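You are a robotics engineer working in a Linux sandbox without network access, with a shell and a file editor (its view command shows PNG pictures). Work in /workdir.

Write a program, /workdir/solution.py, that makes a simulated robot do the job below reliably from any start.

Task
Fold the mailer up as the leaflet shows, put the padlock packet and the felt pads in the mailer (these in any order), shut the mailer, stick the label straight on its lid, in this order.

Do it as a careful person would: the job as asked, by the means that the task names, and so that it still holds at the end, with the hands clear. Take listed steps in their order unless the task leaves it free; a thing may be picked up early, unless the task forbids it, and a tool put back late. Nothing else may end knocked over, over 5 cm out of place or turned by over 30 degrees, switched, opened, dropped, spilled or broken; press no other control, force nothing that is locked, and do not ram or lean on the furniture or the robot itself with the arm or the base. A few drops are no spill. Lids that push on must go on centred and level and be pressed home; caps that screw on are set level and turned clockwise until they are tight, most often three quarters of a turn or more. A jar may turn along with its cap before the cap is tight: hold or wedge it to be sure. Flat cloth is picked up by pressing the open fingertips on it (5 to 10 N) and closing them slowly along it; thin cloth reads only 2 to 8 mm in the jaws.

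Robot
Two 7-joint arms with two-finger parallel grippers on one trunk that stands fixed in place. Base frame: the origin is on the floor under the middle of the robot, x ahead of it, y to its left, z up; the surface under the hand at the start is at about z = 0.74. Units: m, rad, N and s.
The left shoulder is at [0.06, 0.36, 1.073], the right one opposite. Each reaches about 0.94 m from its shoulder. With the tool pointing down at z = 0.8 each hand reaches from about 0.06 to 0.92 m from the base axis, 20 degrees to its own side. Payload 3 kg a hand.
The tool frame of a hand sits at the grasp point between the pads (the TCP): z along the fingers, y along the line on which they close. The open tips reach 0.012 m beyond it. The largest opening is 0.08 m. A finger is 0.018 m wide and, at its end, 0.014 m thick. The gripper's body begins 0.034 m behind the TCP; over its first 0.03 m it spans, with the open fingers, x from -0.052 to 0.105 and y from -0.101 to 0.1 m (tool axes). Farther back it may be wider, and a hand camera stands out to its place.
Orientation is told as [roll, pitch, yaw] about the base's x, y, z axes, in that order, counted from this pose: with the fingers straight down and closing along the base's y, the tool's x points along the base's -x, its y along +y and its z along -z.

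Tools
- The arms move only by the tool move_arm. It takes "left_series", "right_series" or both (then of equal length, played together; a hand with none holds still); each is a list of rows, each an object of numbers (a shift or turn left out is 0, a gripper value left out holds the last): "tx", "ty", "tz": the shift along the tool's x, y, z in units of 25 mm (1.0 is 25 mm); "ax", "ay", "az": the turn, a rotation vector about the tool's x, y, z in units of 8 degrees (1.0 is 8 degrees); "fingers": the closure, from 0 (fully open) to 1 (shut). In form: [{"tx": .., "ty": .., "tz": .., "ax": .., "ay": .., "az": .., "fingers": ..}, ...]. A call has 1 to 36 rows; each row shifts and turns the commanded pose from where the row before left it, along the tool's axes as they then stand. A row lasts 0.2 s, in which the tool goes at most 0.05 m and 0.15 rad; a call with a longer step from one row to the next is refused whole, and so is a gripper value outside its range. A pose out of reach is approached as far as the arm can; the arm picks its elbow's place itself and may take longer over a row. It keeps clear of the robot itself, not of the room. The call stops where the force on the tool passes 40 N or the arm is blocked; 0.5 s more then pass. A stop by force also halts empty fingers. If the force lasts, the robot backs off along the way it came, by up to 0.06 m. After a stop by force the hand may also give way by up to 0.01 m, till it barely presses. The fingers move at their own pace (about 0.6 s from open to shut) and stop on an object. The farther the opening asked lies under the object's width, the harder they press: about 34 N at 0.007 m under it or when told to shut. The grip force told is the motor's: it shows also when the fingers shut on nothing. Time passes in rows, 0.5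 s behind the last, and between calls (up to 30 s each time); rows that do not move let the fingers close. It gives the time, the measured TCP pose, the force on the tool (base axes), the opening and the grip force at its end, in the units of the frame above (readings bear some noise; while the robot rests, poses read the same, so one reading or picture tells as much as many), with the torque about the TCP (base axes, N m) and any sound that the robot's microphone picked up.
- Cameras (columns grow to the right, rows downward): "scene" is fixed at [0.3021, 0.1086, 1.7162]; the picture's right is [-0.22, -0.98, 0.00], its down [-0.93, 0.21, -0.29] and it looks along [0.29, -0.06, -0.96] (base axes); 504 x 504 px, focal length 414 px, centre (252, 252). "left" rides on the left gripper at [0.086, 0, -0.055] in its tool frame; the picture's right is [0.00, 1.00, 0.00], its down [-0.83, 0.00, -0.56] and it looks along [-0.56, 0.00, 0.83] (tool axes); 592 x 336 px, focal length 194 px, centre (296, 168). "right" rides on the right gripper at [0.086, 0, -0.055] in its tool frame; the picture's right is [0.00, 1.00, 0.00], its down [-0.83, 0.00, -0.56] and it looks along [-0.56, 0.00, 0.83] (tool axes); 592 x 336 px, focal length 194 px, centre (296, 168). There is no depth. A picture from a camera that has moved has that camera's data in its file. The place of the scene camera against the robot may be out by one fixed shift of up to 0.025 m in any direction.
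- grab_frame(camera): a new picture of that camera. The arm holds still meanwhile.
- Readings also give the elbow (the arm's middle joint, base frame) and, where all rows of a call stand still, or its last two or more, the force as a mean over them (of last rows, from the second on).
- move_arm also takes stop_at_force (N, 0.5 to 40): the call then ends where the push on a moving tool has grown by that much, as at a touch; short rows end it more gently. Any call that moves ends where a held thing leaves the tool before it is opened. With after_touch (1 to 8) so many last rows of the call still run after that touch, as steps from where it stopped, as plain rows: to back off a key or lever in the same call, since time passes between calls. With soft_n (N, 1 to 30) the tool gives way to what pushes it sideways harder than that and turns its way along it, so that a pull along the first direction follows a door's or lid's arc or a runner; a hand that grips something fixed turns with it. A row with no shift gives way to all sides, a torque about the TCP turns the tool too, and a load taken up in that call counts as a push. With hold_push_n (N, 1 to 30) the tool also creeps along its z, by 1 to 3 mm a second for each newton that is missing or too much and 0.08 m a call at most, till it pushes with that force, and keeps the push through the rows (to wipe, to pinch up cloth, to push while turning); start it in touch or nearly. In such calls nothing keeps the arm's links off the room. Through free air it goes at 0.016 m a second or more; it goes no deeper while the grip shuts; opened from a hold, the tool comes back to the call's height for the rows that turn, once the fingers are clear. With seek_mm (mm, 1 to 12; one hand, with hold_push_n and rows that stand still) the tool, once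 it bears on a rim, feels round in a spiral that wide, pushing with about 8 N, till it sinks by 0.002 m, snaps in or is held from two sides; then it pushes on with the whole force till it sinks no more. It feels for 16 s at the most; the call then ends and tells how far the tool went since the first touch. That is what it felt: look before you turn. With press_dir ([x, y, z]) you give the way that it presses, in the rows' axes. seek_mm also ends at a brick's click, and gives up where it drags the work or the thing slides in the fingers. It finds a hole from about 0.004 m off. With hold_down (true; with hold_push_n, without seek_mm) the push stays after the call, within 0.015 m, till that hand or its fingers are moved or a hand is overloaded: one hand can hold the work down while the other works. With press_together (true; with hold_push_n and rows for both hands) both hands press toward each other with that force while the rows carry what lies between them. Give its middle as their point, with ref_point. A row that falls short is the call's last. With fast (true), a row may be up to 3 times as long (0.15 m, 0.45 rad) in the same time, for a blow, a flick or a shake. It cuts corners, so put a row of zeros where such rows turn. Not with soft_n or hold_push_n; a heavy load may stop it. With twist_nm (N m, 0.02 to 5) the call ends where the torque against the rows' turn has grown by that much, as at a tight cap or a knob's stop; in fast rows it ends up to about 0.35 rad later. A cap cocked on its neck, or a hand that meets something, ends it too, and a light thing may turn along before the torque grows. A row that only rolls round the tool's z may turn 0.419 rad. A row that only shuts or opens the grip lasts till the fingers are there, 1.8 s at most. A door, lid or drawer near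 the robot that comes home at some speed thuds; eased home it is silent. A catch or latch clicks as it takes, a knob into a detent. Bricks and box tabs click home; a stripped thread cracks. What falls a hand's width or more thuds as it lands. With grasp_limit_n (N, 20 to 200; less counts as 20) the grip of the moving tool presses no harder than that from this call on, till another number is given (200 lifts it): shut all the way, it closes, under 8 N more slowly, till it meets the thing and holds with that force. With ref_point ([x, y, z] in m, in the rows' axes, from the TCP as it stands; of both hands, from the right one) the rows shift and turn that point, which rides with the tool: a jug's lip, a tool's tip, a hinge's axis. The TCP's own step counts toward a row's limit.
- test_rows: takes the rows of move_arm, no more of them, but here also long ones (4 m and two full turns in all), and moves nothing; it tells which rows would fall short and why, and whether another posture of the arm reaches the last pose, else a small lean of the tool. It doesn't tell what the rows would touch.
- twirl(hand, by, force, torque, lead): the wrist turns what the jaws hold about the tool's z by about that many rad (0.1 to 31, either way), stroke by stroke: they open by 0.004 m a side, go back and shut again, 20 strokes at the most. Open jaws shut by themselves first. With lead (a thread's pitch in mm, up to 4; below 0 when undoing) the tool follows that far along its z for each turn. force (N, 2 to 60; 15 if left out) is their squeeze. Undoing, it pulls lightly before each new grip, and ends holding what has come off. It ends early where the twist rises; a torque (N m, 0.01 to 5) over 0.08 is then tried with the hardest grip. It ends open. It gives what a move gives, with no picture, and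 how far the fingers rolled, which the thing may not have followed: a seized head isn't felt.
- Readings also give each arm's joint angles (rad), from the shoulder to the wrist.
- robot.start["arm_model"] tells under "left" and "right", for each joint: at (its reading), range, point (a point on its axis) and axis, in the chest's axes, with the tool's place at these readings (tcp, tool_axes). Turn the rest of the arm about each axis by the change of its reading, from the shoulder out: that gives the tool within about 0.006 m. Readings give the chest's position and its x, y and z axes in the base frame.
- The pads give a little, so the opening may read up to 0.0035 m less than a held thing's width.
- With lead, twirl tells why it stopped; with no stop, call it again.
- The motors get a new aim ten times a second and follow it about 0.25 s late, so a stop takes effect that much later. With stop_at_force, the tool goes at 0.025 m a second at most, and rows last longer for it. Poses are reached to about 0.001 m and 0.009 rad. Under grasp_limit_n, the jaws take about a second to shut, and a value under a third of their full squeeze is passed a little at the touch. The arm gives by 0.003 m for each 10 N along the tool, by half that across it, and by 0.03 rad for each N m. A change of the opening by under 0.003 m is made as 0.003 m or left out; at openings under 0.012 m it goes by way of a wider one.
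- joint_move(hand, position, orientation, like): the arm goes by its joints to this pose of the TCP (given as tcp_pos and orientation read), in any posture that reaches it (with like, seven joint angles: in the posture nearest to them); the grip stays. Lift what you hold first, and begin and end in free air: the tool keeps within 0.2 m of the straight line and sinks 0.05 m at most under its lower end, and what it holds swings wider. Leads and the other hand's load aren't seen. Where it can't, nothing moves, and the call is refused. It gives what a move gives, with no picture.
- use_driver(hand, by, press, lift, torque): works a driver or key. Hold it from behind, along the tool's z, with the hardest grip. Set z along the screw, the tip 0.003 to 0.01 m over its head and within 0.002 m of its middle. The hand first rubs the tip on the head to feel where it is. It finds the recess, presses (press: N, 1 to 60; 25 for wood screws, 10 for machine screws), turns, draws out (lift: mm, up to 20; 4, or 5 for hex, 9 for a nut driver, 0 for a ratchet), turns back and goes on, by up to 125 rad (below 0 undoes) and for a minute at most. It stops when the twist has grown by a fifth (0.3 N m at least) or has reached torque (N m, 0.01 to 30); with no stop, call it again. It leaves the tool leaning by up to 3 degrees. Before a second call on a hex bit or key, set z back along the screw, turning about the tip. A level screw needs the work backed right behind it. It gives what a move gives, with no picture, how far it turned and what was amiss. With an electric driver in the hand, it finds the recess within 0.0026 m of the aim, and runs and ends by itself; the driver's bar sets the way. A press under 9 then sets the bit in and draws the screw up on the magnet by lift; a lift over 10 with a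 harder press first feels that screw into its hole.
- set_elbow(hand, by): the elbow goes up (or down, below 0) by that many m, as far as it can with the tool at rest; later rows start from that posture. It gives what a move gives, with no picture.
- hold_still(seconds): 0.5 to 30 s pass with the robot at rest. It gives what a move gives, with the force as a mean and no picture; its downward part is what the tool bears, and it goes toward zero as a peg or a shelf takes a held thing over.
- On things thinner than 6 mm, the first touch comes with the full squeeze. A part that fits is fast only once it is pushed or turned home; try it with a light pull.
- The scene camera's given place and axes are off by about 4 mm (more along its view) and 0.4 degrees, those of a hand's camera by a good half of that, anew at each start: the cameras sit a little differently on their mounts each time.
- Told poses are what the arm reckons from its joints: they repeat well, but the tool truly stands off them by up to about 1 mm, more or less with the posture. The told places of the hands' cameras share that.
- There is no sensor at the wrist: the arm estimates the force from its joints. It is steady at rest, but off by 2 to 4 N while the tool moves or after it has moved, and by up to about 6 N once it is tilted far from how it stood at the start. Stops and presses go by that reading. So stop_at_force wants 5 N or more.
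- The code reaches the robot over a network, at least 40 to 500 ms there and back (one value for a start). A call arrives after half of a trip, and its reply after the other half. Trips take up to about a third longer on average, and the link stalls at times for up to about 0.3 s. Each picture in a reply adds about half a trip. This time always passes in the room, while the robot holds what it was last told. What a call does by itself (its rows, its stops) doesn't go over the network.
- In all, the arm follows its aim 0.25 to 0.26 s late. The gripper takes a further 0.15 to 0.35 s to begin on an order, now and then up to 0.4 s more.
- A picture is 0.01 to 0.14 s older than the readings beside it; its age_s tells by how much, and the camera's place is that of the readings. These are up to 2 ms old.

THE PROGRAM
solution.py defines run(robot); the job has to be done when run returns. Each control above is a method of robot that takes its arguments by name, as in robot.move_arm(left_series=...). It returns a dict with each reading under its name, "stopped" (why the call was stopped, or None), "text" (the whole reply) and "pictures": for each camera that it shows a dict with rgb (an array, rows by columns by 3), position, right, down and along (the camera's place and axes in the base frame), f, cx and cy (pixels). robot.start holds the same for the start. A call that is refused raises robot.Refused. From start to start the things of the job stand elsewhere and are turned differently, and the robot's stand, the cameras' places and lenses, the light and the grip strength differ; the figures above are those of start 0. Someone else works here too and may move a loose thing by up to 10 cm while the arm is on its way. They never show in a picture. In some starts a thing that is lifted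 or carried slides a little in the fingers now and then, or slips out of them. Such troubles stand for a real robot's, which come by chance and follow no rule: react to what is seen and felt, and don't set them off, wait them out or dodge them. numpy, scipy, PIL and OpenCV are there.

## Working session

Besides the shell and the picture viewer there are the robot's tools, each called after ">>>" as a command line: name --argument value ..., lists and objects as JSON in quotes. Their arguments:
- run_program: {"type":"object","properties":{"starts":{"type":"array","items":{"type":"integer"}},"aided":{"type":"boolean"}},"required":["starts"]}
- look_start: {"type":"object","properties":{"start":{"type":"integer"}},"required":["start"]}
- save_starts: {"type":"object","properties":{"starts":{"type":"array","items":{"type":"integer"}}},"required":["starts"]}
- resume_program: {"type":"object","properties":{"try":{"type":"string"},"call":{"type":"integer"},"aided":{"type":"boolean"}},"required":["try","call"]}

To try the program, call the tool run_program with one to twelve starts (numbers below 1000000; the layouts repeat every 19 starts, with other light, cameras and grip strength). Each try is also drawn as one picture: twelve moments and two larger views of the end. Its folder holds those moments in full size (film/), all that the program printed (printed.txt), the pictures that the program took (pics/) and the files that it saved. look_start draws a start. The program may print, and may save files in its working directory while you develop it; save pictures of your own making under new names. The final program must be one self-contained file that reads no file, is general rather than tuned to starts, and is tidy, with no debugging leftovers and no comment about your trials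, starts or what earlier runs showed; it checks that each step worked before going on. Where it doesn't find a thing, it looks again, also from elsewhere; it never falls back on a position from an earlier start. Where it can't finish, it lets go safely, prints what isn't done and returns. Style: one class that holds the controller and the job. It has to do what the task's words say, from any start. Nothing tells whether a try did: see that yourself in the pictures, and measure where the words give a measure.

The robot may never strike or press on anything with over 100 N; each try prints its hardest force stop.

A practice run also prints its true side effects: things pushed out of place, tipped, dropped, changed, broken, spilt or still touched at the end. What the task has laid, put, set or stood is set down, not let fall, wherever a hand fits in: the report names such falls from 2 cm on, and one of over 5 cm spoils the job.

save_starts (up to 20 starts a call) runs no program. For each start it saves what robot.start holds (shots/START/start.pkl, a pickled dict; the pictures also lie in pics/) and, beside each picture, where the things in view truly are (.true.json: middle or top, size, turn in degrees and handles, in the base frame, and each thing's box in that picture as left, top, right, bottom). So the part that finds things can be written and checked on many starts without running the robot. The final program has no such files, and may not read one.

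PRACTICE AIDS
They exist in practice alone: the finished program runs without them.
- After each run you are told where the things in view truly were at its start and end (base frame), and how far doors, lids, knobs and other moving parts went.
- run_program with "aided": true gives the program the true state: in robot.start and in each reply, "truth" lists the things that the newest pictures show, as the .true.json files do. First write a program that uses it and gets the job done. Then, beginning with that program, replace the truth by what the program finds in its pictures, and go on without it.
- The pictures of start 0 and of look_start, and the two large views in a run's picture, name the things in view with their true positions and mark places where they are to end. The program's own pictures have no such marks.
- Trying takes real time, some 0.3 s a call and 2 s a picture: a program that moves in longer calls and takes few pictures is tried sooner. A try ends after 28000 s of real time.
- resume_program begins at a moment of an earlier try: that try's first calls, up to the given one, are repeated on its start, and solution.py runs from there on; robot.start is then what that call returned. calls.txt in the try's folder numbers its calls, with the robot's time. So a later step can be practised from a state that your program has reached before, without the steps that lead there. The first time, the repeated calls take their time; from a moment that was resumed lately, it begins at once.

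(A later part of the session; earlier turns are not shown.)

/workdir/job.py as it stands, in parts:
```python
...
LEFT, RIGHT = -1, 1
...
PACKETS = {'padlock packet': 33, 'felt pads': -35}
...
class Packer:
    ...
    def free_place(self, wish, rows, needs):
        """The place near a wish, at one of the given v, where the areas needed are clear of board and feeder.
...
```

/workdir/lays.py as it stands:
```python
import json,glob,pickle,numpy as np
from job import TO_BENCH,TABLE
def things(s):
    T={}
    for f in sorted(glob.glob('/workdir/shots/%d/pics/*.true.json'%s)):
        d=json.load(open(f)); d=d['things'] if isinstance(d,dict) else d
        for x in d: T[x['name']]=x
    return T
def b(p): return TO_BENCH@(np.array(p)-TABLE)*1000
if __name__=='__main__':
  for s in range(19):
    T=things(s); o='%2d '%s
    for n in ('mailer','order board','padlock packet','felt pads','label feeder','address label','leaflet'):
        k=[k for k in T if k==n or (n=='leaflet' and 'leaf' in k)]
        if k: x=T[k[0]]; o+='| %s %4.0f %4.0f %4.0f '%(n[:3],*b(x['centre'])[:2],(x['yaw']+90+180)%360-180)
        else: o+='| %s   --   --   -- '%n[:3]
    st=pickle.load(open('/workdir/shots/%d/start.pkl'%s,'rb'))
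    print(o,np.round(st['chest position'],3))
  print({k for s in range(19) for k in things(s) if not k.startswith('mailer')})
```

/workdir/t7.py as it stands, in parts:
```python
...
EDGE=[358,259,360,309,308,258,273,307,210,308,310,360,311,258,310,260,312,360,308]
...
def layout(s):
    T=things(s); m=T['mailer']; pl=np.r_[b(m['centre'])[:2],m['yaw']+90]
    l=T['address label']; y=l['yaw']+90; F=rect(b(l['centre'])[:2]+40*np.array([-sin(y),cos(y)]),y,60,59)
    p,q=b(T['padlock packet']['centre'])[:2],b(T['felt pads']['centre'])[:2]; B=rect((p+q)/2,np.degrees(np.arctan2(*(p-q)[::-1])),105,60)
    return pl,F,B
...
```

```bash
cd /workdir && sed -n 840,1300p job.py
```

```text
        self.work(side, [self.on_ear(1, a) for a in range(60, 166, 15)], wait=4.)
        self.work(side, [self.on_ear(1, a) for a in range(140, 79, -20)])
        start = self.on_ear(-1, -50)
        self.work(side, [shifted(self.on_ear(1, 80), v=-20, w=45), shifted(start, w=45), start])
        self.work(side, [self.on_ear(-1, a) for a in range(-40, 156, 15)], wait=4.)
        self.work(side, [self.on_ear(-1, a) for a in range(140, 79, -20)] + [shifted(self.on_ear(-1, 80), u=10, w=50)])
        self.expect({f'{HAND[side]} front ear': 87., f'{HAND[side]} back ear': 87.})

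    @staticmethod
    def on_side_wall(angle):
        """Shut fingertips against the outside of the side wall, near its end."""
        point = (98 + 118 * cos(angle) + 1.5 * sin(angle), np.interp(angle, [40, 65], [0, -35]), 1.5 + 118 * sin(angle) - 1.5 * cos(angle))
        return pose_at(point, 0, np.interp(angle, [20, 60, 90], [25, 30, 25]), spot=(-9, 0, TIP))

    def raise_side_wall(self, side):
        """Tilt the mailer so that the fingers fit under the side wall, and bend the wall up."""
        def tilted(angle):
            return swung(shifted(hold, w=1.5), placed(pose_at((160, 0, 0), 0), self.box, holder)[:3],
                         (-sin(self.box[2]), cos(self.box[2]), 0), holder * angle)
        holder, hold, arc = -side, self.aim[-side], self.on_side_wall
        self.move({holder: [tilted(a) for a in (3, 6, 9.5)],
                   side: self.on_box(side, [pose_at((260, 0, 160), -10, 10), (pose_at((270, 0, 110), 0, 25), SHUT)])})
        self.work(side, [shifted(arc(18), u=40), arc(18), arc(27)])
        self.move({holder: [tilted(a) for a in (6, 3, 0)] + [hold], side: self.on_box(side, [arc(a) for a in (32, 37, 42, 47)])})
        self.work(side, [arc(a) for a in range(55, 91, 7)], wait=2.)
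        self.work(side, [arc(a) for a in range(80, 39, -10)] + [shifted(arc(40), u=40, w=30)])
        self.expect({f'{HAND[side]} outer wall': 46.})

    def crease_wall_top(self, side):
        """Stand the side wall up and bend its upper half inward."""
        def over(angle):
            return pose_at((93 - 45 * sin(angle) + 1.5 * cos(angle), -35, 66 + 45 * cos(angle) + 1.5 * sin(angle)),
                           0, np.interp(angle, [0, 60], [25, 10]), spot=(-9, 0, TIP))
        arc = self.on_side_wall
        self.work(side, [(shifted(arc(34), u=50, w=60), SHUT), shifted(arc(34), u=35)]
                  + [arc(a) for a in range(34, 91, 7)] + [over(a) for a in range(10, 101, 10)], wait=3.)
        self.work(side, [over(a) for a in range(80, 19, -20)] + [shifted(over(20), u=50, w=20)])
        self.expect({f'{HAND[side]} outer wall': 48., f'{HAND[side]} wall top': 54.})

    def roll_inner_wall(self, side):
        """Roll the inner wall down over the ears and push its tabs home with the palm; tells whether they clicked."""
        def fingers(inner, height, opening):
            return pose_at((inner, -8, height), -90, spot=(0, opening / 2, TIP)), opening

        def astride(height, opening):
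            return pose_at((95.5, -8, height), -90, 0, 6, spot=(0, 0, TIP)), opening
        self.work(side, [fingers(175, 135, OPEN), fingers(150, 100, OPEN)])
        self.work(side, [fingers(110, 100, OPEN), fingers(80, 92, OPEN), fingers(58, 78, OPEN)], step=10.)
        self.work(side, [fingers(48, 64, OPEN), fingers(46, 55, 70), fingers(48, 45, 56), fingers(52, 35, 50),
                         fingers(60, 26, 42), fingers(75, 26, 28)], step=5.)
        self.clicked = False
        self.work(side, [astride(26, SHUT)], step=5., wait=2.5)
        for opening in (8., 9.4, 6.5, 10.2):
            self.work(side, [astride(26, 26)] * 3 + [astride(26, opening)], step=5., wait=0.8)
            self.work(side, [astride(10, opening)], step=2.5, wait=0.4)
            self.work(side, [astride(10.5, 24)], step=0.1)
            if self.clicked:
                self.work(side, [fingers(80, 30, 30), fingers(80, 90, 30), pose_at((150, -20, 200), -90)])
                return True
        self.work(side, [fingers(70, 30, 45), fingers(55, 45, OPEN), fingers(55, 110, OPEN), pose_at((170, -20, 200), -90)], step=10.)
        return False

    def lock_side(self, side):
        if f'{HAND[side]} wall top' not in self.folds:
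            self.crease_wall_top(side)
        if not self.roll_inner_wall(side):
            self.expect({f'{HAND[side]} inner wall': 60.})
            return False
        parts = ('front ear', 'back ear', 'outer wall', 'wall top', 'inner wall')
        self.expect(dict.fromkeys(['front wall', 'back wall'] + [f'{HAND[side]} {part}' for part in parts], 90.), loose=False)
        return True

    def bend_lid_back(self):
        """Hold the locked wall and bend the lid back by its flap, so that the right wing is out of the way."""
        wall = pose_at((95, -8, 42), -90)
        self.work(LEFT, [(shifted(wall, w=50), 44), wall, (wall, SHUT)], wait=1.)
        self.work(LEFT, [shifted(wall, w=-1.5)])
        self.work(RIGHT, [self.on_flap(90, *folds) for folds in np.linspace((-12, 8), (-92, 105), 16)], wait=3.)
        self.work(RIGHT, [self.on_flap(90, *folds) for folds in np.linspace((-85, 98), (-50, 57), 6)])
        self.expect({'lid': -50., 'tuck flap': 57.})
        self.release(RIGHT)
        self.release(LEFT, 40.)
        self.move({LEFT: self.on_box(LEFT, [pose_at((150, -20, 200), -90)]), RIGHT: self.on_box(RIGHT, [ASIDE])})

    # ---- packets

    def support(self, place):
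        """The height of what lies under a place: the order board or the table."""
        return BOARD * (cv2.pointPolygonTest(cv2.convexHull(self.around[LEFT]), tuple(place[:2]), False) > 0)

    def find_packet(self, name):
        """Look for a packet over the board, then between board and mailer and around the mailer."""
        board, box = self.around[LEFT].mean(axis=0), self.box[:2]
        for spot in (board, (board + box) / 2 - (0, 90), box - (120, 60), board + (-40, 70), box + (120, -60)):
            self.swing(LEFT, (-spot[0], spot[1] - 30, SAFE, -90, -10, 0), ELBOW_UP, (0, 0, 0))
            place = find_thing(self.picture(LEFT), name, BOARD / 2, spot, 250)
            if place is not None:
                return place
        raise Trouble(f'the {name} cannot be found')

    def slide_mailer(self, wish, needs):
        self.swing(LEFT, ASIDE)
        self.look(LEFT, RIGHT)
        self.bring_clear(wish, needs)
        self.release(LEFT)
        self.work(LEFT, [pose_at((150, -40, 200), 0)])

    def off_middle(self, name):
        """How far the held packet's middle lies beyond the fingers."""
        hand = self.aim[LEFT]
        place = find_thing(self.picture(LEFT), name, hand[2] - SIZES[name][2], hand, 50)
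        return 0. if place is None else np.dot(hand[:2] - place[:2], (cos(hand[3]), sin(hand[3])))

    def push_apart(self, over, way):
        """Sweep the shut fingertips just over the lower packet, so that they push the higher one away from it."""
        self.move({LEFT: [(over, SHUT), shifted(over, w=-58)]})
        self.feel(LEFT, 30)
        skim = shifted(self.aim[LEFT], w=1)
        self.move({LEFT: [skim, skim, shifted(skim, *way)]}, step=3.)
        self.lift(LEFT, over[2])

    def grip_packet(self, name):
        """Grip a packet across its width, by its upper half; tells whether it is held."""
        width, _, height = SIZES[name]
        place = self.find_packet(name)
        if np.all(abs(place - self.box)[:2] < (205, 150)) and place[0] < self.box[0] - 100:
            self.slide_mailer(place[0] + 230, {RIGHT: [(105, -60, 60), (145, 60, 200)]})
            place = self.find_packet(name)
        for _ in range(3):
            over = pose_at((*place[:2], 115), (place[2] + 120) % 180 - 210)
            self.move({LEFT: [(shifted(over, w=max(0, self.aim[LEFT][2] - 140)), OPEN), over]})
            picture = self.picture(LEFT)
            expected, place = place, find_thing(picture, name, self.support(place), place, 110)
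            if place is None:
                return False
            if np.linalg.norm(place[:2] - expected[:2]) < 15:
                break
        over = pose_at((*place[:2], 115), over[3] + (place[2] - over[3]) % 180 - 90)
        across, room = np.array([cos(place[2]), sin(place[2])]), room_beside(picture, name, place)
        if room.min() < 26:
            way = across * np.sign(room[1] - room[0])
            self.push_apart(shifted(over, *-way * (width + room.min())), 46 * way)
            return False
        play = np.minimum((room - 14) / 2, 12)
        over = shifted(over, *across * (play[1] - play[0]) / 2)
        self.move({LEFT: [(over, width + play.sum()), shifted(over, w=-55)]})
        self.feel(LEFT, 52)
        if self.aim[LEFT][2] < BOARD + TIP + 3:
            grip = shifted(self.aim[LEFT], w=max(1, self.support(place) + height - self.aim[LEFT][2]))
            self.move({LEFT: [grip, grip, (grip, SHUT)]}, wait=1.2)
            if height - 4 < self.gap(LEFT) < width + 4 and abs(self.off_middle(name)) < 10:
                return True
        self.move({LEFT: [(self.aim[LEFT], width + play.sum())] * 4 + [shifted(self.aim[LEFT], w=10), over]}, step=20.)
        return False

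    def lay_packet(self, name):
        """Carry the gripped packet round the lid and set it down in the mailer; tells whether it lies there."""
        def above(u, v, w):
            return placed(pose_at((u, v, w), -90), self.box)

        self.look(RIGHT)
        width, hand = self.gap(LEFT), self.aim[LEFT]
        low = shifted(hand, w=68 - hand[2])
        path = [shifted(hand, w=8), low]
        if relative_pose(hand, self.box)[1] > 0:
            path.append(np.r_[min(hand[0], self.box[0] - 255), self.box[1] - 10, (low + above(0, 0, 68))[2:] / 2])
        self.move({LEFT: path + [above(min(hand[0] - self.box[0], -200), -10, 68), above(-150, -10, 100), above(PACKETS[name], 0, 100)]})
        along = 0.
        for _ in range(3):
            if self.gap(LEFT) < width - 6:
                break
            self.move({LEFT: [above(PACKETS[name], along, 100)]})
            self.feel(LEFT, 66, 4.)
            if self.aim[LEFT][2] < 65:
                self.move({LEFT: [(self.aim[LEFT], width + 8)] * 5 + [above(PACKETS[name], along, 115)]}, step=20.)
                break
            self.lift(LEFT, 115)
            self.look(LEFT, RIGHT)
            along = -np.clip(self.off_middle(name), -25, 25)
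        else:
            raise Trouble(f'the {name} does not go into the mailer')
        self.move({LEFT: [(above(PACKETS[name], 15, 145), OPEN)]}, wait=0.6)
        self.look(LEFT, RIGHT)
        return share_in_mailer(self.views[0], name, self.box) > 0.35

    def pack(self):
        place = self.box
        self.swing(RIGHT, shifted(ASIDE, u=30))
        for name in PACKETS:
            if not any(self.grip_packet(name) and self.lay_packet(name) for _ in range(8)):
                raise Trouble(f'the {name} cannot be laid in the mailer')
        if np.any(abs(self.box - place) > (15, 15, 5)):
            self.slide_mailer(0, self.ROOM_FOR_LID)

    # ---- lid

    @staticmethod
    def on_flap(wall, lid, flap):
        """A grip on the end of the tuck flap, for given folds."""
        tool, shift = panel_frames((0, 0, 0), {'back wall': wall, 'lid': lid, 'tuck flap': flap})['tuck flap']
        lean = turn((1, 0, 0), wall - 90 + lid + flap) @ turn((0, 1, 0), 15)
        return np.r_[tool @ (45, 275, 1.5) + shift, Rotation.from_matrix(lean).as_euler('ZYX', degrees=True)]

    def take_flap(self, side):
        """Look at the mailer and pinch its tuck flap."""
        for _ in range(3):
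            self.look_from_aside()
            folds = [self.folds.get(name, 0.) for name in ('back wall', 'lid', 'tuck flap')]
            grip = self.on_flap(*folds)
            grip = swung(grip, grip[:3], (1, 0, 0), max(0, 70 - sum(folds)))
            self.work(side, [(shifted(grip, u=90, w=50), OPEN), shifted(grip, *(-45 * axes(grip)[:, 2])), grip, (grip, SHUT)], wait=1.)
            if self.holds_card(side):
                return self.expect({'tuck flap': folds[2] + max(0, 70 - sum(folds)) / 2})
            self.release(side, OPEN)
        raise Trouble('the tuck flap cannot be gripped')

    def stand_lid(self, side, lid, flap):
        """With the flap held, bring the back wall upright and lid and flap to angles, and press the mailer on the table."""
        now = [self.folds[name] for name in ('back wall', 'lid', 'tuck flap')]
        path = [self.on_flap(*folds) for folds in np.linspace(now, (90.5, lid, flap), 7)[1:]]
        self.work(side, path + [shifted(path[-1], w=-2.5)], step=8.)
        self.expect({'lid': lid, 'tuck flap': flap})
        self.folds['back wall'] = 90.

    def fold_wing(self, side):
        """While the other hand holds the lid by its flap, fold a wing in."""
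        def arc(angle):
            along, out = np.array([cos(angle), sin(angle)]), np.array([sin(angle), -cos(angle)])
            u, depth = (87.2, 0) + 42 * along + (9 * abs(out[1]) + 8.5 * abs(out[0]) + 1.5) * out
            point = (u, 59 - 70 * sin(lid) - depth * cos(lid), 64.4 + 70 * cos(lid) - depth * sin(lid))
            return pose_at(point, -90, 0, np.interp(angle, [0, 80], [-17, -10]), spot=(0, 48.5, TIP))
        lid, flap = -28., 40.
        self.take_flap(-side)
        self.stand_lid(-side, lid, flap)
        start = shifted(arc(-12), v=14)
        self.work(side, [(shifted(start, u=45, v=-40, w=60), OPEN), shifted(start, u=35), start])
        self.work(side, [arc(a) for a in range(5, 156, 15)], wait=3.)
        self.work(side, [arc(a) for a in range(140, 79, -20)] + [shifted(arc(80), u=50, w=30)])
        self.stand_lid(-side, -42., 54.)
        self.release(-side)
        self.both([ASIDE])
        self.expect({f'{HAND[side]} lid wing': 88.})

    def fold_wings(self):
        for side in (RIGHT, LEFT):
            for _ in range(3):
                self.fold_wing(side)
                self.look(LEFT, RIGHT)
                if not self.looks_more_like({f'{HAND[side]} lid wing': 10.}):
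                    break
                self.expect({f'{HAND[side]} lid wing': 10.})
            else:
                raise Trouble(f'the {HAND[side]} wing does not stay folded')

    def shut_lid(self):
        """Lead the lid down by its flap, squeeze the flap in behind the front wall and press the lid home."""
        def outside(panel, v, lid, flap=0.):
            rotation, shift = panel_frames((0, 0, 0), {'back wall': 90, 'lid': lid, 'tuck flap': flap})[panel]
            return rotation @ (-10, v, 0) + shift

        def lead(lid):
            return pose_at(outside('tuck flap', 267, lid, np.interp(lid, [0, 50], [58, 78])), 0, spot=(0, 35, TIP)), 70

        def astride(lid, flap):
            front, back = outside('tuck flap', 267, lid, flap), outside('lid', 207, lid)
            _, v, w = back - front
            return pose_at((front + back) / 2, 0, 0, np.degrees(np.arctan2(w, v)), spot=(0, 0, TIP)), np.hypot(v, w)

        def on_lid(lid, roll, opening):
            return pose_at(outside('lid', 207, lid), 0, 0, roll, spot=(0, -opening / 2, TIP)), opening
        first = int(min(self.folds['lid'], 45)) - 14
        start, _ = lead(first)
        self.work(RIGHT, [(shifted(start, u=110, v=-40, w=80), 70), shifted(start, w=60), start])
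        self.work(RIGHT, [lead(lid) for lid in range(first, 48, 5)])
        self.work(RIGHT, [astride(*folds) for folds in np.linspace((50, 80), (55, 118), 10)], wait=0.6)
        entered = self.push(RIGHT, [astride(lid, np.interp(lid, [59, 63, 69], [118, 115, 106])) for lid in range(57, 70, 2)])
        self.work(RIGHT, [on_lid(lid - 15 * (not entered), *grip) for lid, *grip in ((70, 22, 44), (71, 14, 56), (72, 8, 70))], wait=0.4)
        if entered and self.push(RIGHT, [on_lid(lid, 8, 70) for lid in range(74, 91, 2)]):
            self.bear(RIGHT, 12.)
        self.lift(RIGHT, 200)

    def close_mailer(self):
        self.fold_wings()
        wall = pose_at((100, 0, 69), 0, 42, spot=(0, 0, TIP))
        for _ in range(4):
            self.work(LEFT, [(shifted(wall, u=70, w=70), 60), shifted(wall, u=15, w=20), wall])
            if self.bear(LEFT, 20.):
                self.shut_lid()
                self.expect({'lid': 65., 'tuck flap': 75.})
            self.lift(LEFT, 130)
            self.both([ASIDE])
            self.look(LEFT, RIGHT, unsure=['lid', 'tuck flap'])
            if self.folds['lid'] > 82:
                return self.expect({'lid': 90., 'tuck flap': 90., 'left lid wing': 90., 'right lid wing': 90.}, loose=False)
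        raise Trouble('the lid does not stay shut')

    # ---- label

    @staticmethod
    def on_label(v, w, opening=SHUT):
        """The tip of the lower finger's face at a point, the hand pointing forward and 50 degrees down."""
        return pose_at((0, v, w), 0, 0, 40, spot=(0, opening / 2, TIP)), opening

    def find_label(self):
        spot = self.around[RIGHT].mean(axis=0) - (0, 40)
        for attempt in range(4):
            self.swing(RIGHT, (spot[0], spot[1] + 10, SAFE - 70 + 40 * attempt, -90, -20, 0), ELBOW_UP, (0, 0, 0))
            place = find_thing(self.picture(RIGHT), 'label', 75, spot, 130)
            if place is not None:
                return place
        raise Trouble('the label cannot be found')

    def pick_label(self):
        """Bend the overhanging end up with the lower finger, pinch it and peel the label off; tells whether it came off."""
        place = self.find_label()

        def go(*steps, **options):
            self.move({RIGHT: [(placed(pose, place), opening) for pose, opening in (self.on_label(*step) for step in steps)]}, **options)
        self.swing(RIGHT, self.on_label(0, SAFE - 15, 28)[0], WRIST_OVER, place)
        go((-60, 110, 28), (-55, 63.5, 28))
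        go((-33, 63.5, 28), *[(-31, 71, 20)] * 2, *[(-28, 79, 12)] * 2, (-23.5, 86, SHUT), step=4., wait=1.)
        go((8, 140), (22, 165), step=5.)
        return find_thing(self.picture(RIGHT), 'label', 75, place, 10) is None

    def lay_label(self):
        """Touch the far end down, lay the label on the lid and peel the finger off while the other hand holds it."""
        def hinge(angle, back=0., opening=SHUT):
            pose, _ = self.on_label(42.5 - 56.3 * cos(angle) - 13 * sin(40) - back, LID + 56.3 * sin(angle) + 13 * cos(40), opening)
            return shifted(pose, u=LABEL), opening
        self.work(RIGHT, [shifted(hinge(54)[0], w=40)], step=25.)
        self.look(LEFT)
        self.work(RIGHT, [shifted(hinge(54)[0], w=10)])
        self.work(RIGHT, [hinge(a) for a in (54, 46, 38, 30, 22, 14, 8, 2)], step=4.)
        hold = pose_at((-LABEL, 24, LID - 1), 80, 50, spot=(9, 0, TIP))
        self.work(LEFT, [(pose_at((190, 120, 190), 70, 30), SHUT), shifted(hold, u=30, v=70, w=35), shifted(hold, v=15, w=10)])
        self.work(LEFT, [shifted(hold, w=3), shifted(hold, w=-4)], step=3.)
        self.work(RIGHT, [hinge(2, 0, opening) for opening in (5, 10, 10, 10)] + [hinge(3, 30, 10)], step=3.)
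        self.work(RIGHT, [shifted(hinge(3, 60)[0], w=50)])
        self.work(LEFT, [shifted(hold, w=5), shifted(hold, v=40, w=40), pose_at((190, 120, 190), 70, 30), ASIDE])

    def smooth_label(self, place):
        """Press the label down along its length."""
        for along in (-28, 0, 28):
            touch = placed(pose_at((0, along, LID), -90, spot=(0, 0, TIP)), place)
            self.work(RIGHT, [(shifted(touch, w=30), 22), shifted(touch, w=4)])
            self.work(RIGHT, [shifted(touch, w=-4)], step=3., wait=0.6)
            self.work(RIGHT, [shifted(touch, w=30)])

    def label_on_lid(self):
        """The label's place in the mailer's frame, or None."""
        self.swing(RIGHT, (LABEL, 20, 170, -90, 0, 0))
        self.look(LEFT, RIGHT)
        place = find_thing(self.views[1], 'label', LID - 2, self.box, 70)
        return None if place is None else relative_pose(np.r_[place[:2], 0, place[2], 0, 0], self.box)[[0, 1, 3]]

    def stick_label(self):
        for _ in range(4):
            if self.pick_label():
                self.lay_label()
                place = self.label_on_lid()
                if place is not None:
                    break
        else:
            raise Trouble('the label does not get onto the lid')
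        self.smooth_label(place)
        place = self.label_on_lid()
        if place is None or abs(place[2]) > 6:
            raise Trouble('the label does not lie straight')

    # ---- the job

    def fold_mailer(self):
        self.survey()
        self.fold_walls()
        self.fold_left_side()
        self.fold_right_side()

    def let_go(self):
        """Set down a packet that is still held, open both hands and raise them."""
        for side, name in HAND.items():
            try:
                self.aim[side] = self.told[side] = self.measured(side)
                if self.gap(side) > 35 and self.reply[name + '_grip_force'] > 12:
                    self.feel(side, self.aim[side][2] - 15)
                self.release(side, min(OPEN, self.gap(side) + 30))
                self.lift(side, SAFE)
            except (Trouble, self.robot.Refused):
                print(f'The {name} hand cannot get clear.')

    def run(self):
        steps = {'folding the mailer': self.fold_mailer, 'packing it': self.pack,
                 'shutting it': self.close_mailer, 'sticking the label on': self.stick_label}
        for index, step in enumerate(steps.values()):
            try:
                step()
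            except (Trouble, self.robot.Refused) as trouble:
                self.let_go()
                print(f'Stopped: {trouble}. Not done: {", ".join(list(steps)[index:])}.')
                return
        print('The mailer is folded, packed, shut and labelled.')


def run(robot):
    Packer(robot).run()
```

```bash
cd /workdir && cat dev.py && cat full_driver.py && cat solution.py && cat t19.py
```

```text
"""development harness: truth, logging, clearances, resume"""
import sys,pickle,os,json,itertools
sys.path.insert(0,'/workdir')
import numpy as np, cv2
from PIL import Image
import job
from job import *
SHORT={'front wall':'FW','back wall':'BW','lid':'LID','tuck flap':'TF','base':'base'}
for S,s_ in (('left','l'),('right','r')):
    for a,b in (('front ear','FE'),('back ear','BE'),('outer wall','OW'),('wall top','WT'),('inner wall','IW'),('lid wing','WG')): SHORT[S+' '+a]=s_+b
def boxpts(x,y,z,d=5):
    g=[np.linspace(a,b,max(2,int(abs(b-a)/d)+1)) for a,b in (x,y,z)]
    P=np.array(list(itertools.product(*g)))
    return P[np.any([(P[:,i]==g[i][0])|(P[:,i]==g[i][-1]) for i in range(3)],0)]
def cyl(r,z):
    return np.array([(r*cos(a),r*sin(a),zz) for a in range(0,360,10) for zz in np.arange(z[0],z[1]+1,8)])
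FIX={'body':np.r_[boxpts((-21,21),(-100,100),(-50,-34)),boxpts((-29,29),(-100,100),(-100,-55))],'block':boxpts((-52,-28),(-18,18),(-83,-45)),
     'stalk':boxpts((30,75),(-10,10),(-78,-62)),'cam':boxpts((75,112),(-21,21),(-80,-47)),'link7':cyl(46,(-230,-105))}
def hand_parts(pose,gap):
    F=np.array([(x,gap/2+t*np.interp(z,[-34,-23,5,12.4],[24,24,14,13.5]),z) for x in (-9,-3,3,9) for t in (0,.5,1) for z in np.linspace(-34,12.4,17)])
    R=axes(pose)
    return {k:P@R.T+pose[:3] for k,P in {**FIX,'f+':F,'f-':F*[1,-1,1]}.items()}
def poly_dist(P,poly):
    poly=np.array(poly,float); a=poly; b=np.roll(poly,-1,0); e=b-a
    t=np.clip(((P[:,None,:2]-a)*e).sum(2)/(e*e).sum(1),0,1)
    d=np.linalg.norm(P[:,None,:2]-a-t[...,None]*e,axis=2).min(1)
    cr=e[:,0]*(P[:,None,1]-a[:,1])-e[:,1]*(P[:,None,0]-a[:,0])
    d[(cr>=0).all(1)|(cr<=0).all(1)]=0
    return np.hypot(d,np.maximum(abs(P[:,2]-1.5)-1.5,0))
def clearance(pose,gap,frames,lim=4):
    out=[]
    for k,P in hand_parts(pose,gap).items():
        if P[:,2].min()<lim: out.append('%s/table %.0f'%(k,P[:,2].min()))
        for n,(R,t) in frames.items():
            d=poly_dist((P-t)@R,PANELS[n][3]).min()
            if d<lim: out.append('%s/%s %.0f'%(k,SHORT[n],d))
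    return out
def hands_apart(a,ga,b,gb):
    from scipy.spatial import cKDTree
    A=hand_parts(a,ga);B=hand_parts(b,gb); T={k:cKDTree(P) for k,P in B.items()}
    return min((T[kb].query(P)[0].min(),ka,kb) for ka,P in A.items() for kb in B)
def arm_points(model,chest,q):
    """joint origins and axes in the bench frame"""
    R=np.eye(3);t=np.zeros(3);out=[]
    for P,A,at,qq in zip(model['point'],model['axis'],model['at'],q):
        p=R@P+t; a=R@A; out.append((TO_BENCH@(p+chest-TABLE)*1000,TO_BENCH@a))
        Q=turn(a/np.linalg.norm(a),np.degrees(qq-at)); R=Q@R; t=Q@(t-p)+p
    return out
def arm_spheres(model,chest,q,pose,gap):
    J=arm_points(model,chest,q); S=[]
    def cap(n,a,b,r): S.extend((n,*(a+(b-a)*t),r) for t in np.linspace(0,1,8))
    el,a4=J[3]; wr,a6=J[5]; a5=J[4][1]*np.sign(J[4][1]@(wr-el)); z=axes(pose)[:,2]
    cap('elbow',el-60*a4,el+60*a4,60); cap('upper',J[1][0],J[2][0],60); cap('fore',wr-330*a5,wr-200*a5,58)
    cap('plate',wr-200*a5-50*a6,wr-85*a6,38); cap('l6',wr-80*a6,wr+20*a6,50); cap('l7',pose[:3]-125*z,pose[:3]-270*z,46)
    for k,P in hand_parts(pose,gap).items():
        if k!='link7': S.extend((k,*p,0) for p in P[::7])
    return [x[0] for x in S],np.array([x[1:] for x in S])
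def arms_apart(A,B):
    D=np.linalg.norm(A[1][:,None,:3]-B[1][None,:,:3],axis=2)-A[1][:,None,3]-B[1][None,:,3]
    # margin to the controller's guard
    ka,kb=[np.array([{'body':0,'block':1,'cam':1,'stalk':1,'f+':1,'f-':1,'l7':2,'l6':3}.get(n,4) for n in X[0]]) for X in (A,B)]
    D=D-np.array([[0,0,40,58,50],[0,0,25,35,30],[40,25,20,20,20],[58,35,20,10,10],[50,30,20,10,10]])[ka][:,kb]
    i,j=np.unravel_index(D.argmin(),D.shape); return D.min(),A[0][i],B[0][j]
def relative(pose,place):
    c,s=cos(place[2]),sin(place[2]); d=pose[:2]-place[:2]
    return np.r_[c*d[0]+s*d[1],-s*d[0]+c*d[1],pose[2],pose[3]-place[2],pose[4:]]
def bench(p): return TO_BENCH@(np.array(p)-TABLE)*1000
class Tap:
    def __init__(s,robot,dev): s.qf=open('calls.pkl','wb'); pickle.dump(('start',{},{a:b for a,b in robot.start.items() if a not in ('pictures','truth')}),s.qf); s.r=robot; s.d=dev; s.start=robot.start; s.Refused=robot.Refused
    def __getattr__(s,k):
        def call(**kw):
            rep=getattr(s.r,k)(**kw); s.d.calls+=1; s.d.note(rep)
            pickle.dump((k,kw,{a:b for a,b in rep.items() if a not in ('pictures','truth')}),s.qf); s.qf.flush(); return rep
        return call
def where():
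    f=sys._getframe(1)
    while f.f_code.co_name in ('report','play','follow','bear','move','work','both','where','push','lift','go','feel','swing','release'): f=f.f_back
    return '%s:%d'%(f.f_code.co_name[:12],f.f_lineno)
def traced(cls,*names):
    for n in names:
        def wrap(s,*a,_f=getattr(Packer,n),_n=n,**k):
            r=_f(s,*a,**k); s.mark(_n+(' -> %s'%(np.round(r,1) if isinstance(r,np.ndarray) else r,) if r is not None else '')+' '+s.status()); return r
        setattr(cls,n,wrap)
class Dev(Packer):
    KEEP=None
    def __init__(s,robot,resume=None,edge=None):
        s.f=open('log.txt','w'); s.ff=open('full.txt','w'); s.T={}; s.calls=0; s.npic=0; s.fresh=set(); s.quiet=False; s.model=robot.start.get('arm_model')
        super().__init__(Tap(robot,s))
        if resume:
            d=pickle.load(open('/workdir/runs/%s/state_%d.pkl'%resume,'rb')); s.__dict__.update(d); s.npic=0; s.told=d.get('told',dict(s.aim))
        s.note(robot.start)
    def mark(s,name):
        pickle.dump({k:v for k,v in s.__dict__.items() if k not in ('f','ff','robot','reply','quiet','views')},open('state_%d.pkl'%s.calls,'wb'))
        s.log('== %s: call %d, t=%.0f'%(name,s.calls,s.reply['time']))
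    def log(s,*a,hush=False):
        print(*a,file=s.ff,flush=True)
        if not hush: print(*a,file=s.f,flush=True)
    def note(s,rep):
        t=rep.get('truth')
        if t is not None:
            t=t.get('things',[]) if isinstance(t,dict) else t
            s.fresh={x['name'] for x in t}
            for x in t: s.T[x['name']]=x
    def true_place(s,name='mailer'):
        m=s.T[name]; yaw=m['yaw']+90
        if name=='mailer':
            for n,sg in (('front wall',-1),('back wall',1)):
                if 'mailer '+n in s.fresh and 'mailer' not in s.fresh: pass
        return np.r_[bench(m['centre'])[:2],(yaw+180)%360-180]
    def true_folds(s): return {k[7:]:x['now'] for k,x in s.T.items() if 'now' in x and k[7:] in PANELS}
    def true_frames(s):
        fr=panel_frames(s.true_place(),s.true_folds())
        return fr
    def status(s):
        if 'mailer' not in s.T: return ''
        o=' '.join('%s%s=%.0f'%('' if 'mailer '+k in s.fresh else '~',SHORT[k],a) for k,a in s.true_folds().items() if abs(a)>1.5)
        m=s.T['mailer']; ref=s.box if s.box is not None else np.zeros(3)
        r=relative(np.r_[bench(m['centre']),s.true_place()[2],0,0],ref)
        for n in getattr(s,'things',()):
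            t=s.T.get(n)
            if t: o+=' %s%s[%.0f %.0f %.0f|%.0f t%s]'%('' if n in s.fresh else '~',n[:3],*relative(np.r_[bench(t['centre']),(t['yaw']+(90 if 'label' in n else 0)),0,0],ref)[:4],t['tilt'])
        return o+' %sbox[%.0f %.0f %.0f|%.0f] t%s'%('' if 'mailer' in s.fresh else '~',*r[:4],m['tilt'])
    def play(s,goals,step,options):
        n=super().play(goals,step,options); s.report(list(goals[0]),n==len(goals) and 'out of reach' not in s.reply['text']); return n
    def report(s,paths,ok):
        hush=s.quiet and ok and 'click' not in s.reply['text'] and max(np.linalg.norm(s.force(h)) for h in HAND)<32
        t='%d %5.1f %s'%(s.calls,s.reply['time'],where())
        ref=s.box if s.box is not None else np.zeros(3)
        for h in paths:
            m=s.measured(h); e=m-s.told[h]
            t+=' %s[%.0f %.0f %.0f]'%(HAND[h][0].upper(),*relative(m,ref)[:3])
            if abs(e).max()>1.5: t+=' e[%.0f %.0f %.0f|%.0f]'%(*e[:3],abs(e[3:]).max())
            if np.linalg.norm(s.force(h))>4: t+=' F[%.0f %.0f %.0f]'%tuple(s.force(h))
            if 0.5<s.gap(h)<78.5: t+=' g%.1f'%s.gap(h)+('/%.0fN'%s.reply[HAND[h]+'_grip_force'] if s.reply[HAND[h]+'_grip_force']>2 else '')
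            if 'mailer' in s.T and s.T['mailer']['tilt']<3:
                c=clearance(m,s.gap(h),s.true_frames(),2.5)
                if c: t+=' {'+', '.join(c)+'}'
        d=arms_apart(*[arm_spheres(s.model[HAND[h]],np.array(s.reply['chest position']),s.reply[HAND[h]+'_joint angles'],s.measured(h),s.gap(h)) for h in HAND])
        if d[0]<8: t+=' ARMS %.0f %s/%s'%d
        for h in paths:
            q=np.array(s.reply[HAND[h]+'_joint angles']); r=np.array(s.model[HAND[h]]['range']); m=np.minimum(q-r[:,0],r[:,1]-q)
            if m.min()<0.15: t+=' LIM %s q%d=%.2f'%(HAND[h][0],m.argmin()+1,q[m.argmin()])
        if s.reply['stopped']: t+=' STOP '+str(s.reply['stopped'])[11:80]
        for l in s.reply['text'].split('\n'):
            k=l.split(':')[0]
            if not (k.startswith(('left_','right_','chest','time','stop')) or 'joints allow' in k): t+=' | '+l.replace('approached as far as the arm can','')[:130]
        st=s.status()
        if st!=getattr(s,'laststatus',None): t+='\n        '+st
        s.laststatus=st; s.log(t,hush=hush); return ok
    def picture(s,side):
        p=remounted(s.snap(HAND[side],'L%d'%sys._getframe(2).f_lineno,False),s.mount[side]); return {**p,'side':side,'card':card_evidence(p,s.edge)}
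    def look(s,*a,**k):
        m=super().look(*a,**k); s.log('   look@%d moved %.0f box'%(sys._getframe(1).f_lineno,m),s.box.round(0),'err',(s.box-s.true_place()).round(1),' '.join('%s:%.0f'%(SHORT[n],s.folds[n]) for n in sorted(s.loose) if 'ear' not in n),'|',s.status()); s.laststatus=s.status(); return m
    def looks_more_like(s,folds):
        r=super().looks_more_like(folds); s.log('   more like',folds,r,'%.0f'%(covered(s.views,s.box,{**s.folds,**folds})-covered(s.views,s.box,s.folds))); return r
    def swing(s,side,*a,**k):
        super().swing(side,*a,**k)
        if not s.quiet or s.reply['stopped']: s.log('   swing',HAND[side],np.round(s.reply[HAND[side]+'_joint angles'],1),s.reply['stopped'] or '')
    def snap(s,cam='scene',tag='',say=True):
        s.npic+=1; p=s.robot.grab_frame(camera=cam)['pictures'][cam]; n='p%02d_%s_%s'%(s.npic,cam,tag)
        pickle.dump({**p,'truth':dict(s.T),'fresh':s.fresh,'edge':s.edge,'mount':s.mount,'box':s.box,'folds':dict(s.folds),'loose':set(s.loose),'hands':{h:(s.measured(h),s.gap(h)) for h in HAND}},open(n+'.pkl','wb')); Image.fromarray(np.array(p['rgb'],np.uint8)).save(n+'.png')
        st=s.status()
        if say: s.log('   (%s) %s'%(tag,st)); s.laststatus=st
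        return p
    def tab(s,side=RIGHT):
        f=s.true_folds(); n=HAND[side]; a,b,c=[f[n+' '+k] for k in ('outer wall','wall top','inner wall')]
        p=np.array([98.3,1.5])
        for L,t in ((62.9,a),(6.9,a+b),(63.9,a+b+c)): p=p+L*np.array([cos(t),sin(t)])
        s.log('      TAB OW %.1f WT %.1f IW %.1f -> u %.1f w %.1f  FE %.1f BE %.1f FW %.1f BW %.1f %s'%(a,b,c,*p,f[n+' front ear'],f[n+' back ear'],f['front wall'],f['back wall'],''.join('~' for k in ('outer wall','wall top','inner wall') if 'mailer '+n+' '+k not in s.fresh)))

traced(Dev,'slide_to_edge','crease_walls','fold_back_wall','fold_front_wall','fold_walls','pinch_front_wall','fold_ears','raise_side','crease_wall_top','take_flap','stand_lid','roll_inner_wall','bend_lid_back','fold_left_side','fold_right_side','grip_packet','slide_mailer','lay_packet','pack','fold_wing','fold_wings','shut_lid','close_mailer','pick_label','lay_label','smooth_label','label_on_lid')
def guarded(c,f):
    import traceback
    try: f()
    except BaseException as e:
        c.log('EXC',repr(e),[(x.name,x.lineno) for x in traceback.extract_tb(e.__traceback__)][1:]); c.snap('scene','exc')
import sys; sys.path.insert(0,'/workdir')
from dev import *
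def run(robot):
    c=Dev(robot); c.quiet=True
    def f():
        c.fold_mailer()
        c.things=('padlock packet','felt pads')
        c.pack()
        c.things=()
        c.close_mailer()
        c.things=('address label',)
        c.stick_label()
        c.log('DONE'); c.snap()
    guarded(c,f)
import sys; sys.path.insert(0,'/workdir')
from dev import *
def run(robot):
    c=Dev(robot,resume=('053_start25',176)); c.things=('padlock packet','felt pads'); c.around={k:np.float32(v) for k,v in c.around.items()}
    def put(n,pose):
        for k in range(5):
            if c.grip_packet(n): break
        h=c.aim[LEFT]; c.move({LEFT:[shifted(h,w=45),shifted(pose,u=-70),pose]}); c.feel(LEFT,60,3.); g=c.aim[LEFT]
        c.move({LEFT:[(g,56)]*4+[shifted(g,w=90)]}); c.snap('left','put')
    def f():
        c.swing(RIGHT, shifted(ASIDE, u=30))
        put('padlock packet',placed(pose_at((-140,-25,80),-80),c.box))
        put('felt pads',placed(pose_at((-370,25,80),-150),c.box))
        c.mark('placed'); c.pack(); c.things=(); c.quiet=True
        c.close_mailer()
        c.things=('address label',)
        c.stick_label()
        c.log('DONE'); c.snap()
    guarded(c,f)
import sys,pickle,glob,numpy as np
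from dev import *
from t7 import layout,EDGE
for r in ['runs/034_start11','runs/044_start0']+sorted(glob.glob('runs/04[89]_*')+glob.glob('runs/05[3-9]_*')+glob.glob('runs/06*')):
    s=int(r.split('start')[1])%19; box,F,B=layout(s); o=''
    if not glob.glob(r+'/p02_*.pkl'): continue
    for side,T,n,h in ((LEFT,B,1,14),(RIGHT,F,2,72)):
        p=pickle.load(open(glob.glob('%s/p%02d_*.pkl'%(r,n))[0],'rb')); a=fixture(p,side,h,EDGE[s])
        e=np.r_[T.min(0)-a.min(0),a.max(0)-T.max(0)].round() if a is not None else np.full(4,999)
        if abs(e).max()>26: o+=' %s %s'%(HAND[side],e)
    print(r[5:]+o,end='; ')
```

```bash
cd /workdir && cat t3.py && cat chk lg && ls
```

```text
from fake import *
import sys,warnings; warnings.filterwarnings('ignore')
from t7 import rect,layout,EDGE,things,b
import job
STAGES=os.environ.get('ST','wspcl')
class D(Dry):
    def look(s,*a,**k):
        if 'lid' in k.get('unsure',()): s.folds['lid']=90
        return 0
    def holds_card(s,side): return s.robot.g[HAND[side]]<0.005 and abs(abs(relative_pose(s.aim[side],s.box)[0])-64)<25 and s.aim[side][2]<260 or sys._getframe(1).f_code.co_name=='take_flap'
    def label_on_lid(s): s.swing(RIGHT, (LABEL, 20, 170, -90, 0, 0)); return np.array([LABEL,0,0])
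    def pick_label(s): Packer.pick_label(s); return True
    def looks_more_like(s,f): return False
    def bear(s,side,f): s.move({side:[shifted(s.aim[side],w=-3)]}); return True
    def picture(s,side): return None
    def gap(s,side): return 46.
    def feel(s,side,depth,step=2): s.move({side:[shifted(s.aim[side],w=-(depth if depth==66 else min(depth,34)))]})
    def lay_packet(s,n): s.views=[None]; Packer.lay_packet(s,n); return True
    def support(s,p): return 14.
    def watch(s,h):
        for k,Q in dev.hand_parts(s.robot.pose(h),s.robot.g[h]*1000).items():
            for n,O,H in (('feeder',s.around[RIGHT],78),('label',s.label,80),('board',s.around[LEFT],37)):
                Q_=Q[Q[:,2]<H+1]
                if len(Q_):
                    d=np.linalg.norm(Q_[::3,None,:2]-O[None],axis=2).min()
                    if d<12 and not (s.card==2 and n=='board' and k[0]=='f') and not (s.card==1 and n!='board' and k[0]=='f'): s.near[h[0]+':'+k+'/'+n]=min(s.near.get(h[0]+':'+k+'/'+n,99),d)
        if s.card:
            for c in dev.clearance(s.robot.pose(h),s.robot.g[h]*1000,panel_frames(s.box,s.folds),4):
                k,d=c.split(); k=h[0]+':'+k
                if (k[2]!='f' or s.card>1) and float(d)<2: s.near[k]=min(s.near.get(k,99),float(d))
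    def move(s,paths,**kw): Packer.move(s,paths,**kw)
    def play(s,goals,step,options):
        paths=goals[0]; s.robot.watch=s.watch; s.near={}; s.robot.reset(); n=Packer.play(s,goals,step,options); w=s.robot.worst; o=''
        for h in paths:
            if w[HAND[h]][0]<0.06: o+=' %s:q%d'%(HAND[h][0],w[HAND[h]][1])
        if w['arms'][0]<8: o+=' arms %.0f %s/%s'%w['arms']
        if w['short']>1: o+=' SHORT %.0f'%w['short']
        if w['jump']>.6: o+=' jump'
        o+=''.join(' %s %.0f'%kv for kv in s.near.items())
        if o: s.out.append(dev.where()+o)
        return n
def one(s):
    c=D(Fake()); c.folds={}; c.out=[]; c.box,F_,B=layout(s); c.around={LEFT:B,RIGHT:F_}; c.edge=EDGE[s]; T=things(s); c.card=0; l=T['address label']; c.label=rect(b(l['centre'])[:2],l['yaw']+90,30,42.5)
    def ft(p,name,sup,near,reach,boxed=False):
        if reach==50: return np.r_[near[:2],0]
        t=T['address label' if name=='label' else name]; return np.r_[b(t['centre'])[:2],(t['yaw']+(90 if name=='label' else 0)+90)%180-90]
    job.find_thing=ft; job.share_in_mailer=lambda *a:1; job.room_beside=lambda *a:np.full(2,60.)
    if 'w' in STAGES:
        for h in HAND: c.swing(h,ABOVE_CORNER)
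        c.fold_walls()
    else:
        c.box=np.array([40,c.edge+97,0.]); c.folds={'back wall':75,'lid':-13,'front wall':90}
        c.swing(LEFT,(250,20,250,10,0,0)); c.swing(RIGHT,(170,70,260,90,0,0))
    if 's' in STAGES: c.fold_left_side(); c.fold_right_side()
    else:
        c.bring_clear(0, {LEFT: [(235, -140, 190)], RIGHT: [(230, -30, 30), (141, -60, 130)]}); c.out=[]
        c.folds={k:90. for k in PANELS if 'wall' in k or 'ear' in k}; c.folds['lid']=-50; c.folds['tuck flap']=57
    c.out.append('place:0 %s'%c.box[:2])
    c.card=2
    if 'p' in STAGES: c.pack()
    c.card=0
    if 'c' in STAGES: c.close_mailer()
    else:
        c.folds={k:90. for k in PANELS if k!='base'}
        for h in HAND: c.swing(h,ASIDE)
    c.card=1
    if 'l' in STAGES: c.stick_label()
    return c.out+['time:9999 %.0f'%c.reply['time']]
if __name__=='__main__':
    from multiprocessing import Pool
    S=list(map(int,sys.argv[1:])) or range(19)
    with Pool(2) as p: R=p.map(one,S)
    by={}
    for s,out in zip(S,R):
        for o in out: k,v=o.split(' ',1); by.setdefault(k,[]).append('%d{%s}'%(s,v))
    for k,v in sorted(by.items(),key=lambda kv:int(kv[0].split(':')[1])): print(k,len(v),' '.join(v)[:int(os.environ.get('W',200))])
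#!/bin/bash
# chk NNN: anything unusual in the logs of a batch
cd /workdir; grep -E "EXC|DONE|limit at|blocked|reach|-> False|label_on_lid|thud|left the tool|push_apart" runs/$1_*/log.txt | grep -v "roll_inner.*left the tool" | sed -E 's#runs/[0-9]+_start##; s#/log.txt##; s/~?[lr](FE|BE|OW|WT|IW|WG)=(8[5-9]|9[0-4]|-?[0-4]) //g; s/~?(FW|BW)=(89|90|91) //g; s/the force on the tool passed its limit//' | cut -c1-${2:-200} | awk -F: '/label_on_lid/{l[$1]=$0;next} /DONE/{print l[$1],"DONE";next} {print}'
#!/bin/bash
# lg run from-pattern [n] [width] [file]: compact log
awk -v p="$2" '$0~p{f=1} f' /workdir/runs/$1/${5:-log}.txt | awk '/^        [~a-zA-Z]/{printf " >>%s\n",substr($0,8);next}{print}' | sed -E 's/~?[lr](FE|BE|OW|WT|IW)=(8[7-9]|9[0-3]|-?[0-4]) //g; s/~?(FW|BW)=(89|90|91) //g; s/: call ([0-9]+), t=[0-9]+/ #\1/' | cut -c1-${4:-220} | head -${3:-30}
__pycache__
chk
dev.py
fake.py
fl.py
full_driver.py
job.py
job_old1.py
job_old2.py
job_old3.py
job_old4.py
job_old5.py
job_old6.py
job_old7.py
job_old8.py
jq.py
kin.py
lay.py
lays.py
lg
lib.py
logs
mont.py
ortho.py
ov.py
pics
posture.py
runs
sheet.py
shots
show
solution.py
start0
sw.py
t1.py
t10.py
t11.py
t12.py
t13.py
t14.py
t15.py
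t16.py
t17.py
t18.py
t19.py
t2.py
t20.py
t21.py
t3.py
t4.py
t5.py
t6.py
t7.py
t8.py
t9.py
v
```

```bash
cd /workdir && export OMP_NUM_THREADS=1 OPENBLAS_NUM_THREADS=1 && cat t7.py | head -30; cat > t22.py <<'EOF'
import numpy as np, cv2
from t7 import layout,EDGE,things,b
from job import *
im=np.full((4*300,5*380,3),255,np.uint8)
for s in range(19):
    box,F,B=layout(s); p=Packer.__new__(Packer); p.around={LEFT:B,RIGHT:F}; p.edge=EDGE[s]
    rows = np.arange(max(410, p.edge + 90), max(460, p.edge + 130), 10)
    pl=p.free_place((0,460),rows,p.ROOM_FOR_LID)
    ox,oy=(s%5)*380+190,(s//5)*300+290
    P=lambda a:np.int32(np.c_[ox+np.array(a)[:,0]/3,oy-(np.array(a)[:,1]-150)/3])
    cv2.polylines(im,[P(F)],True,(255,0,0)); cv2.polylines(im,[P(B)],True,(0,150,0))
    cv2.polylines(im,[P(pl[:2]+[(-98,-60),(98,-60),(98,60),(-98,60)])],True,(0,0,200))
    cv2.polylines(im,[P(pl[:2]+[(-87,60),(87,60),(141,100),(141,130),(87,150),(-87,150),(-141,130),(-141,100)])],True,(0,100,200))
    cv2.polylines(im,[P([(-550,p.edge),(550,p.edge)])],False,(0,0,0))
    for n in PACKETS: cv2.circle(im,tuple(P([b(things(s)[n]['centre'])[:2]])[0]),8,(0,150,0))
    cv2.putText(im,str(s),(ox-180,oy-250),0,0.7,(0,0,0),2)
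    print(s,pl[:2],'feeder',(F.min(0)-pl[:2]).round(),(F.max(0)-pl[:2]).round(),'board',(B.min(0)-pl[:2]).round(),(B.max(0)-pl[:2]).round())
cv2.imwrite('v/a.png',im)
EOF
python3 t22.py
```

```text
from lays import *
from job import *
EDGE=[358,259,360,309,308,258,273,307,210,308,310,360,311,258,310,260,312,360,308]
def rect(c,yaw,a,b_):
    P=np.array([(x,y) for x in np.linspace(-a,a,15) for y in np.linspace(-b_,b_,15)])
    return c+P@np.array([[cos(yaw),sin(yaw)],[-sin(yaw),cos(yaw)]])
def layout(s):
    T=things(s); m=T['mailer']; pl=np.r_[b(m['centre'])[:2],m['yaw']+90]
    l=T['address label']; y=l['yaw']+90; F=rect(b(l['centre'])[:2]+40*np.array([-sin(y),cos(y)]),y,60,59)
    p,q=b(T['padlock packet']['centre'])[:2],b(T['felt pads']['centre'])[:2]; B=rect((p+q)/2,np.degrees(np.arctan2(*(p-q)[::-1])),105,60)
    return pl,F,B
def rel(P,pl): return (P-pl[:2])@np.array([[cos(pl[2]),-sin(pl[2])],[sin(pl[2]),cos(pl[2])]])
def gap(P,r): return np.min(np.max([r[0]-P[:,0],P[:,0]-r[1],r[2]-P[:,1],P[:,1]-r[3]],0))
if __name__=='__main__':
  for s in range(19):
    pl,F,B=layout(s); c=Packer.__new__(Packer); c.around={LEFT:B,RIGHT:F}; flat=[(232,-60,60),(150,-122,122),(142,122,235)]
    goal=c.free_place((40,EDGE[s]),[EDGE[s]+97],{LEFT:flat,RIGHT:flat})
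    def sweep(P,r): return min(gap(rel(P,pl+(goal-pl)*k),r) for k in np.linspace(0,1,9))
    print(s,pl.round(),goal,'az-90 %.0f az180 %.0f'%(sweep(F,(67,267,46,104)),sweep(F,(138,219,-25,175))),'| finger/board %.0f wall/board %.0f wing/feeder %.0f wall/feeder %.0f'%(sweep(B,(-181,-153,66,84)),sweep(B,(-232,0,-58,58)),sweep(F,(0,141,150,215)),sweep(F,(0,232,-58,58))))
0 [ 20. 458.] feeder [145. 133.] [301. 287.] board [-481.  156.] [-241.  348.]
1 [  0. 450.] feeder [260.  63.] [413. 215.] board [-488.  -98.] [-278.  144.]
2 [ 40. 460.] feeder [220. 116.] [361. 255.] board [-493.   19.] [-263.  254.]
3 [ 90. 430.] feeder [188.  63.] [335. 208.] board [-400.  110.] [-268.  326.]
4 [  0. 450.] feeder [190. 110.] [342. 260.] board [-536.  131.] [-297.  319.]
5 [  0. 450.] feeder [221.  77.] [379. 234.] board [-497. -109.] [-267.   52.]
6 [  0. 450.] feeder [161.  75.] [305. 217.] board [-523.   56.] [-298.  207.]
7 [ 40. 450.] feeder [260. 129.] [424. 293.] board [-417.   87.] [-244.  321.]
8 [ 80. 420.] feeder [202.  51.] [330. 177.] board [-487.  -95.] [-265.  145.]
9 [130. 450.] feeder [235.  56.] [382. 201.] board [-495.  -52.] [-259.  126.]
10 [  0. 450.] feeder [240.  99.] [396. 253.] board [-540.  114.] [-304.  344.]
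11 [ 20. 460.] feeder [261. 119.] [395. 251.] board [-502.  -15.] [-261.  181.]
12 [ 20. 450.] feeder [241.  42.] [403. 204.] board [-505.    2.] [-268.  181.]
13 [ 30. 450.] feeder [225.  58.] [387. 220.] board [-423.   12.] [-262.  242.]
14 [ 60. 450.] feeder [311. 135.] [435. 257.] board [-499.   48.] [-265.  221.]
15 [-10. 440.] feeder [161.  60.] [317. 214.] board [-563.  -69.] [-321.  137.]
16 [ 60. 450.] feeder [241.  61.] [403. 223.] board [-422.  -78.] [-266.  151.]
17 [  0. 460.] feeder [194. 151.] [355. 312.] board [-454.  125.] [-293.  355.]
18 [  0. 450.] feeder [280.  79.] [438. 237.] board [-411.   30.] [-279.  246.]
```

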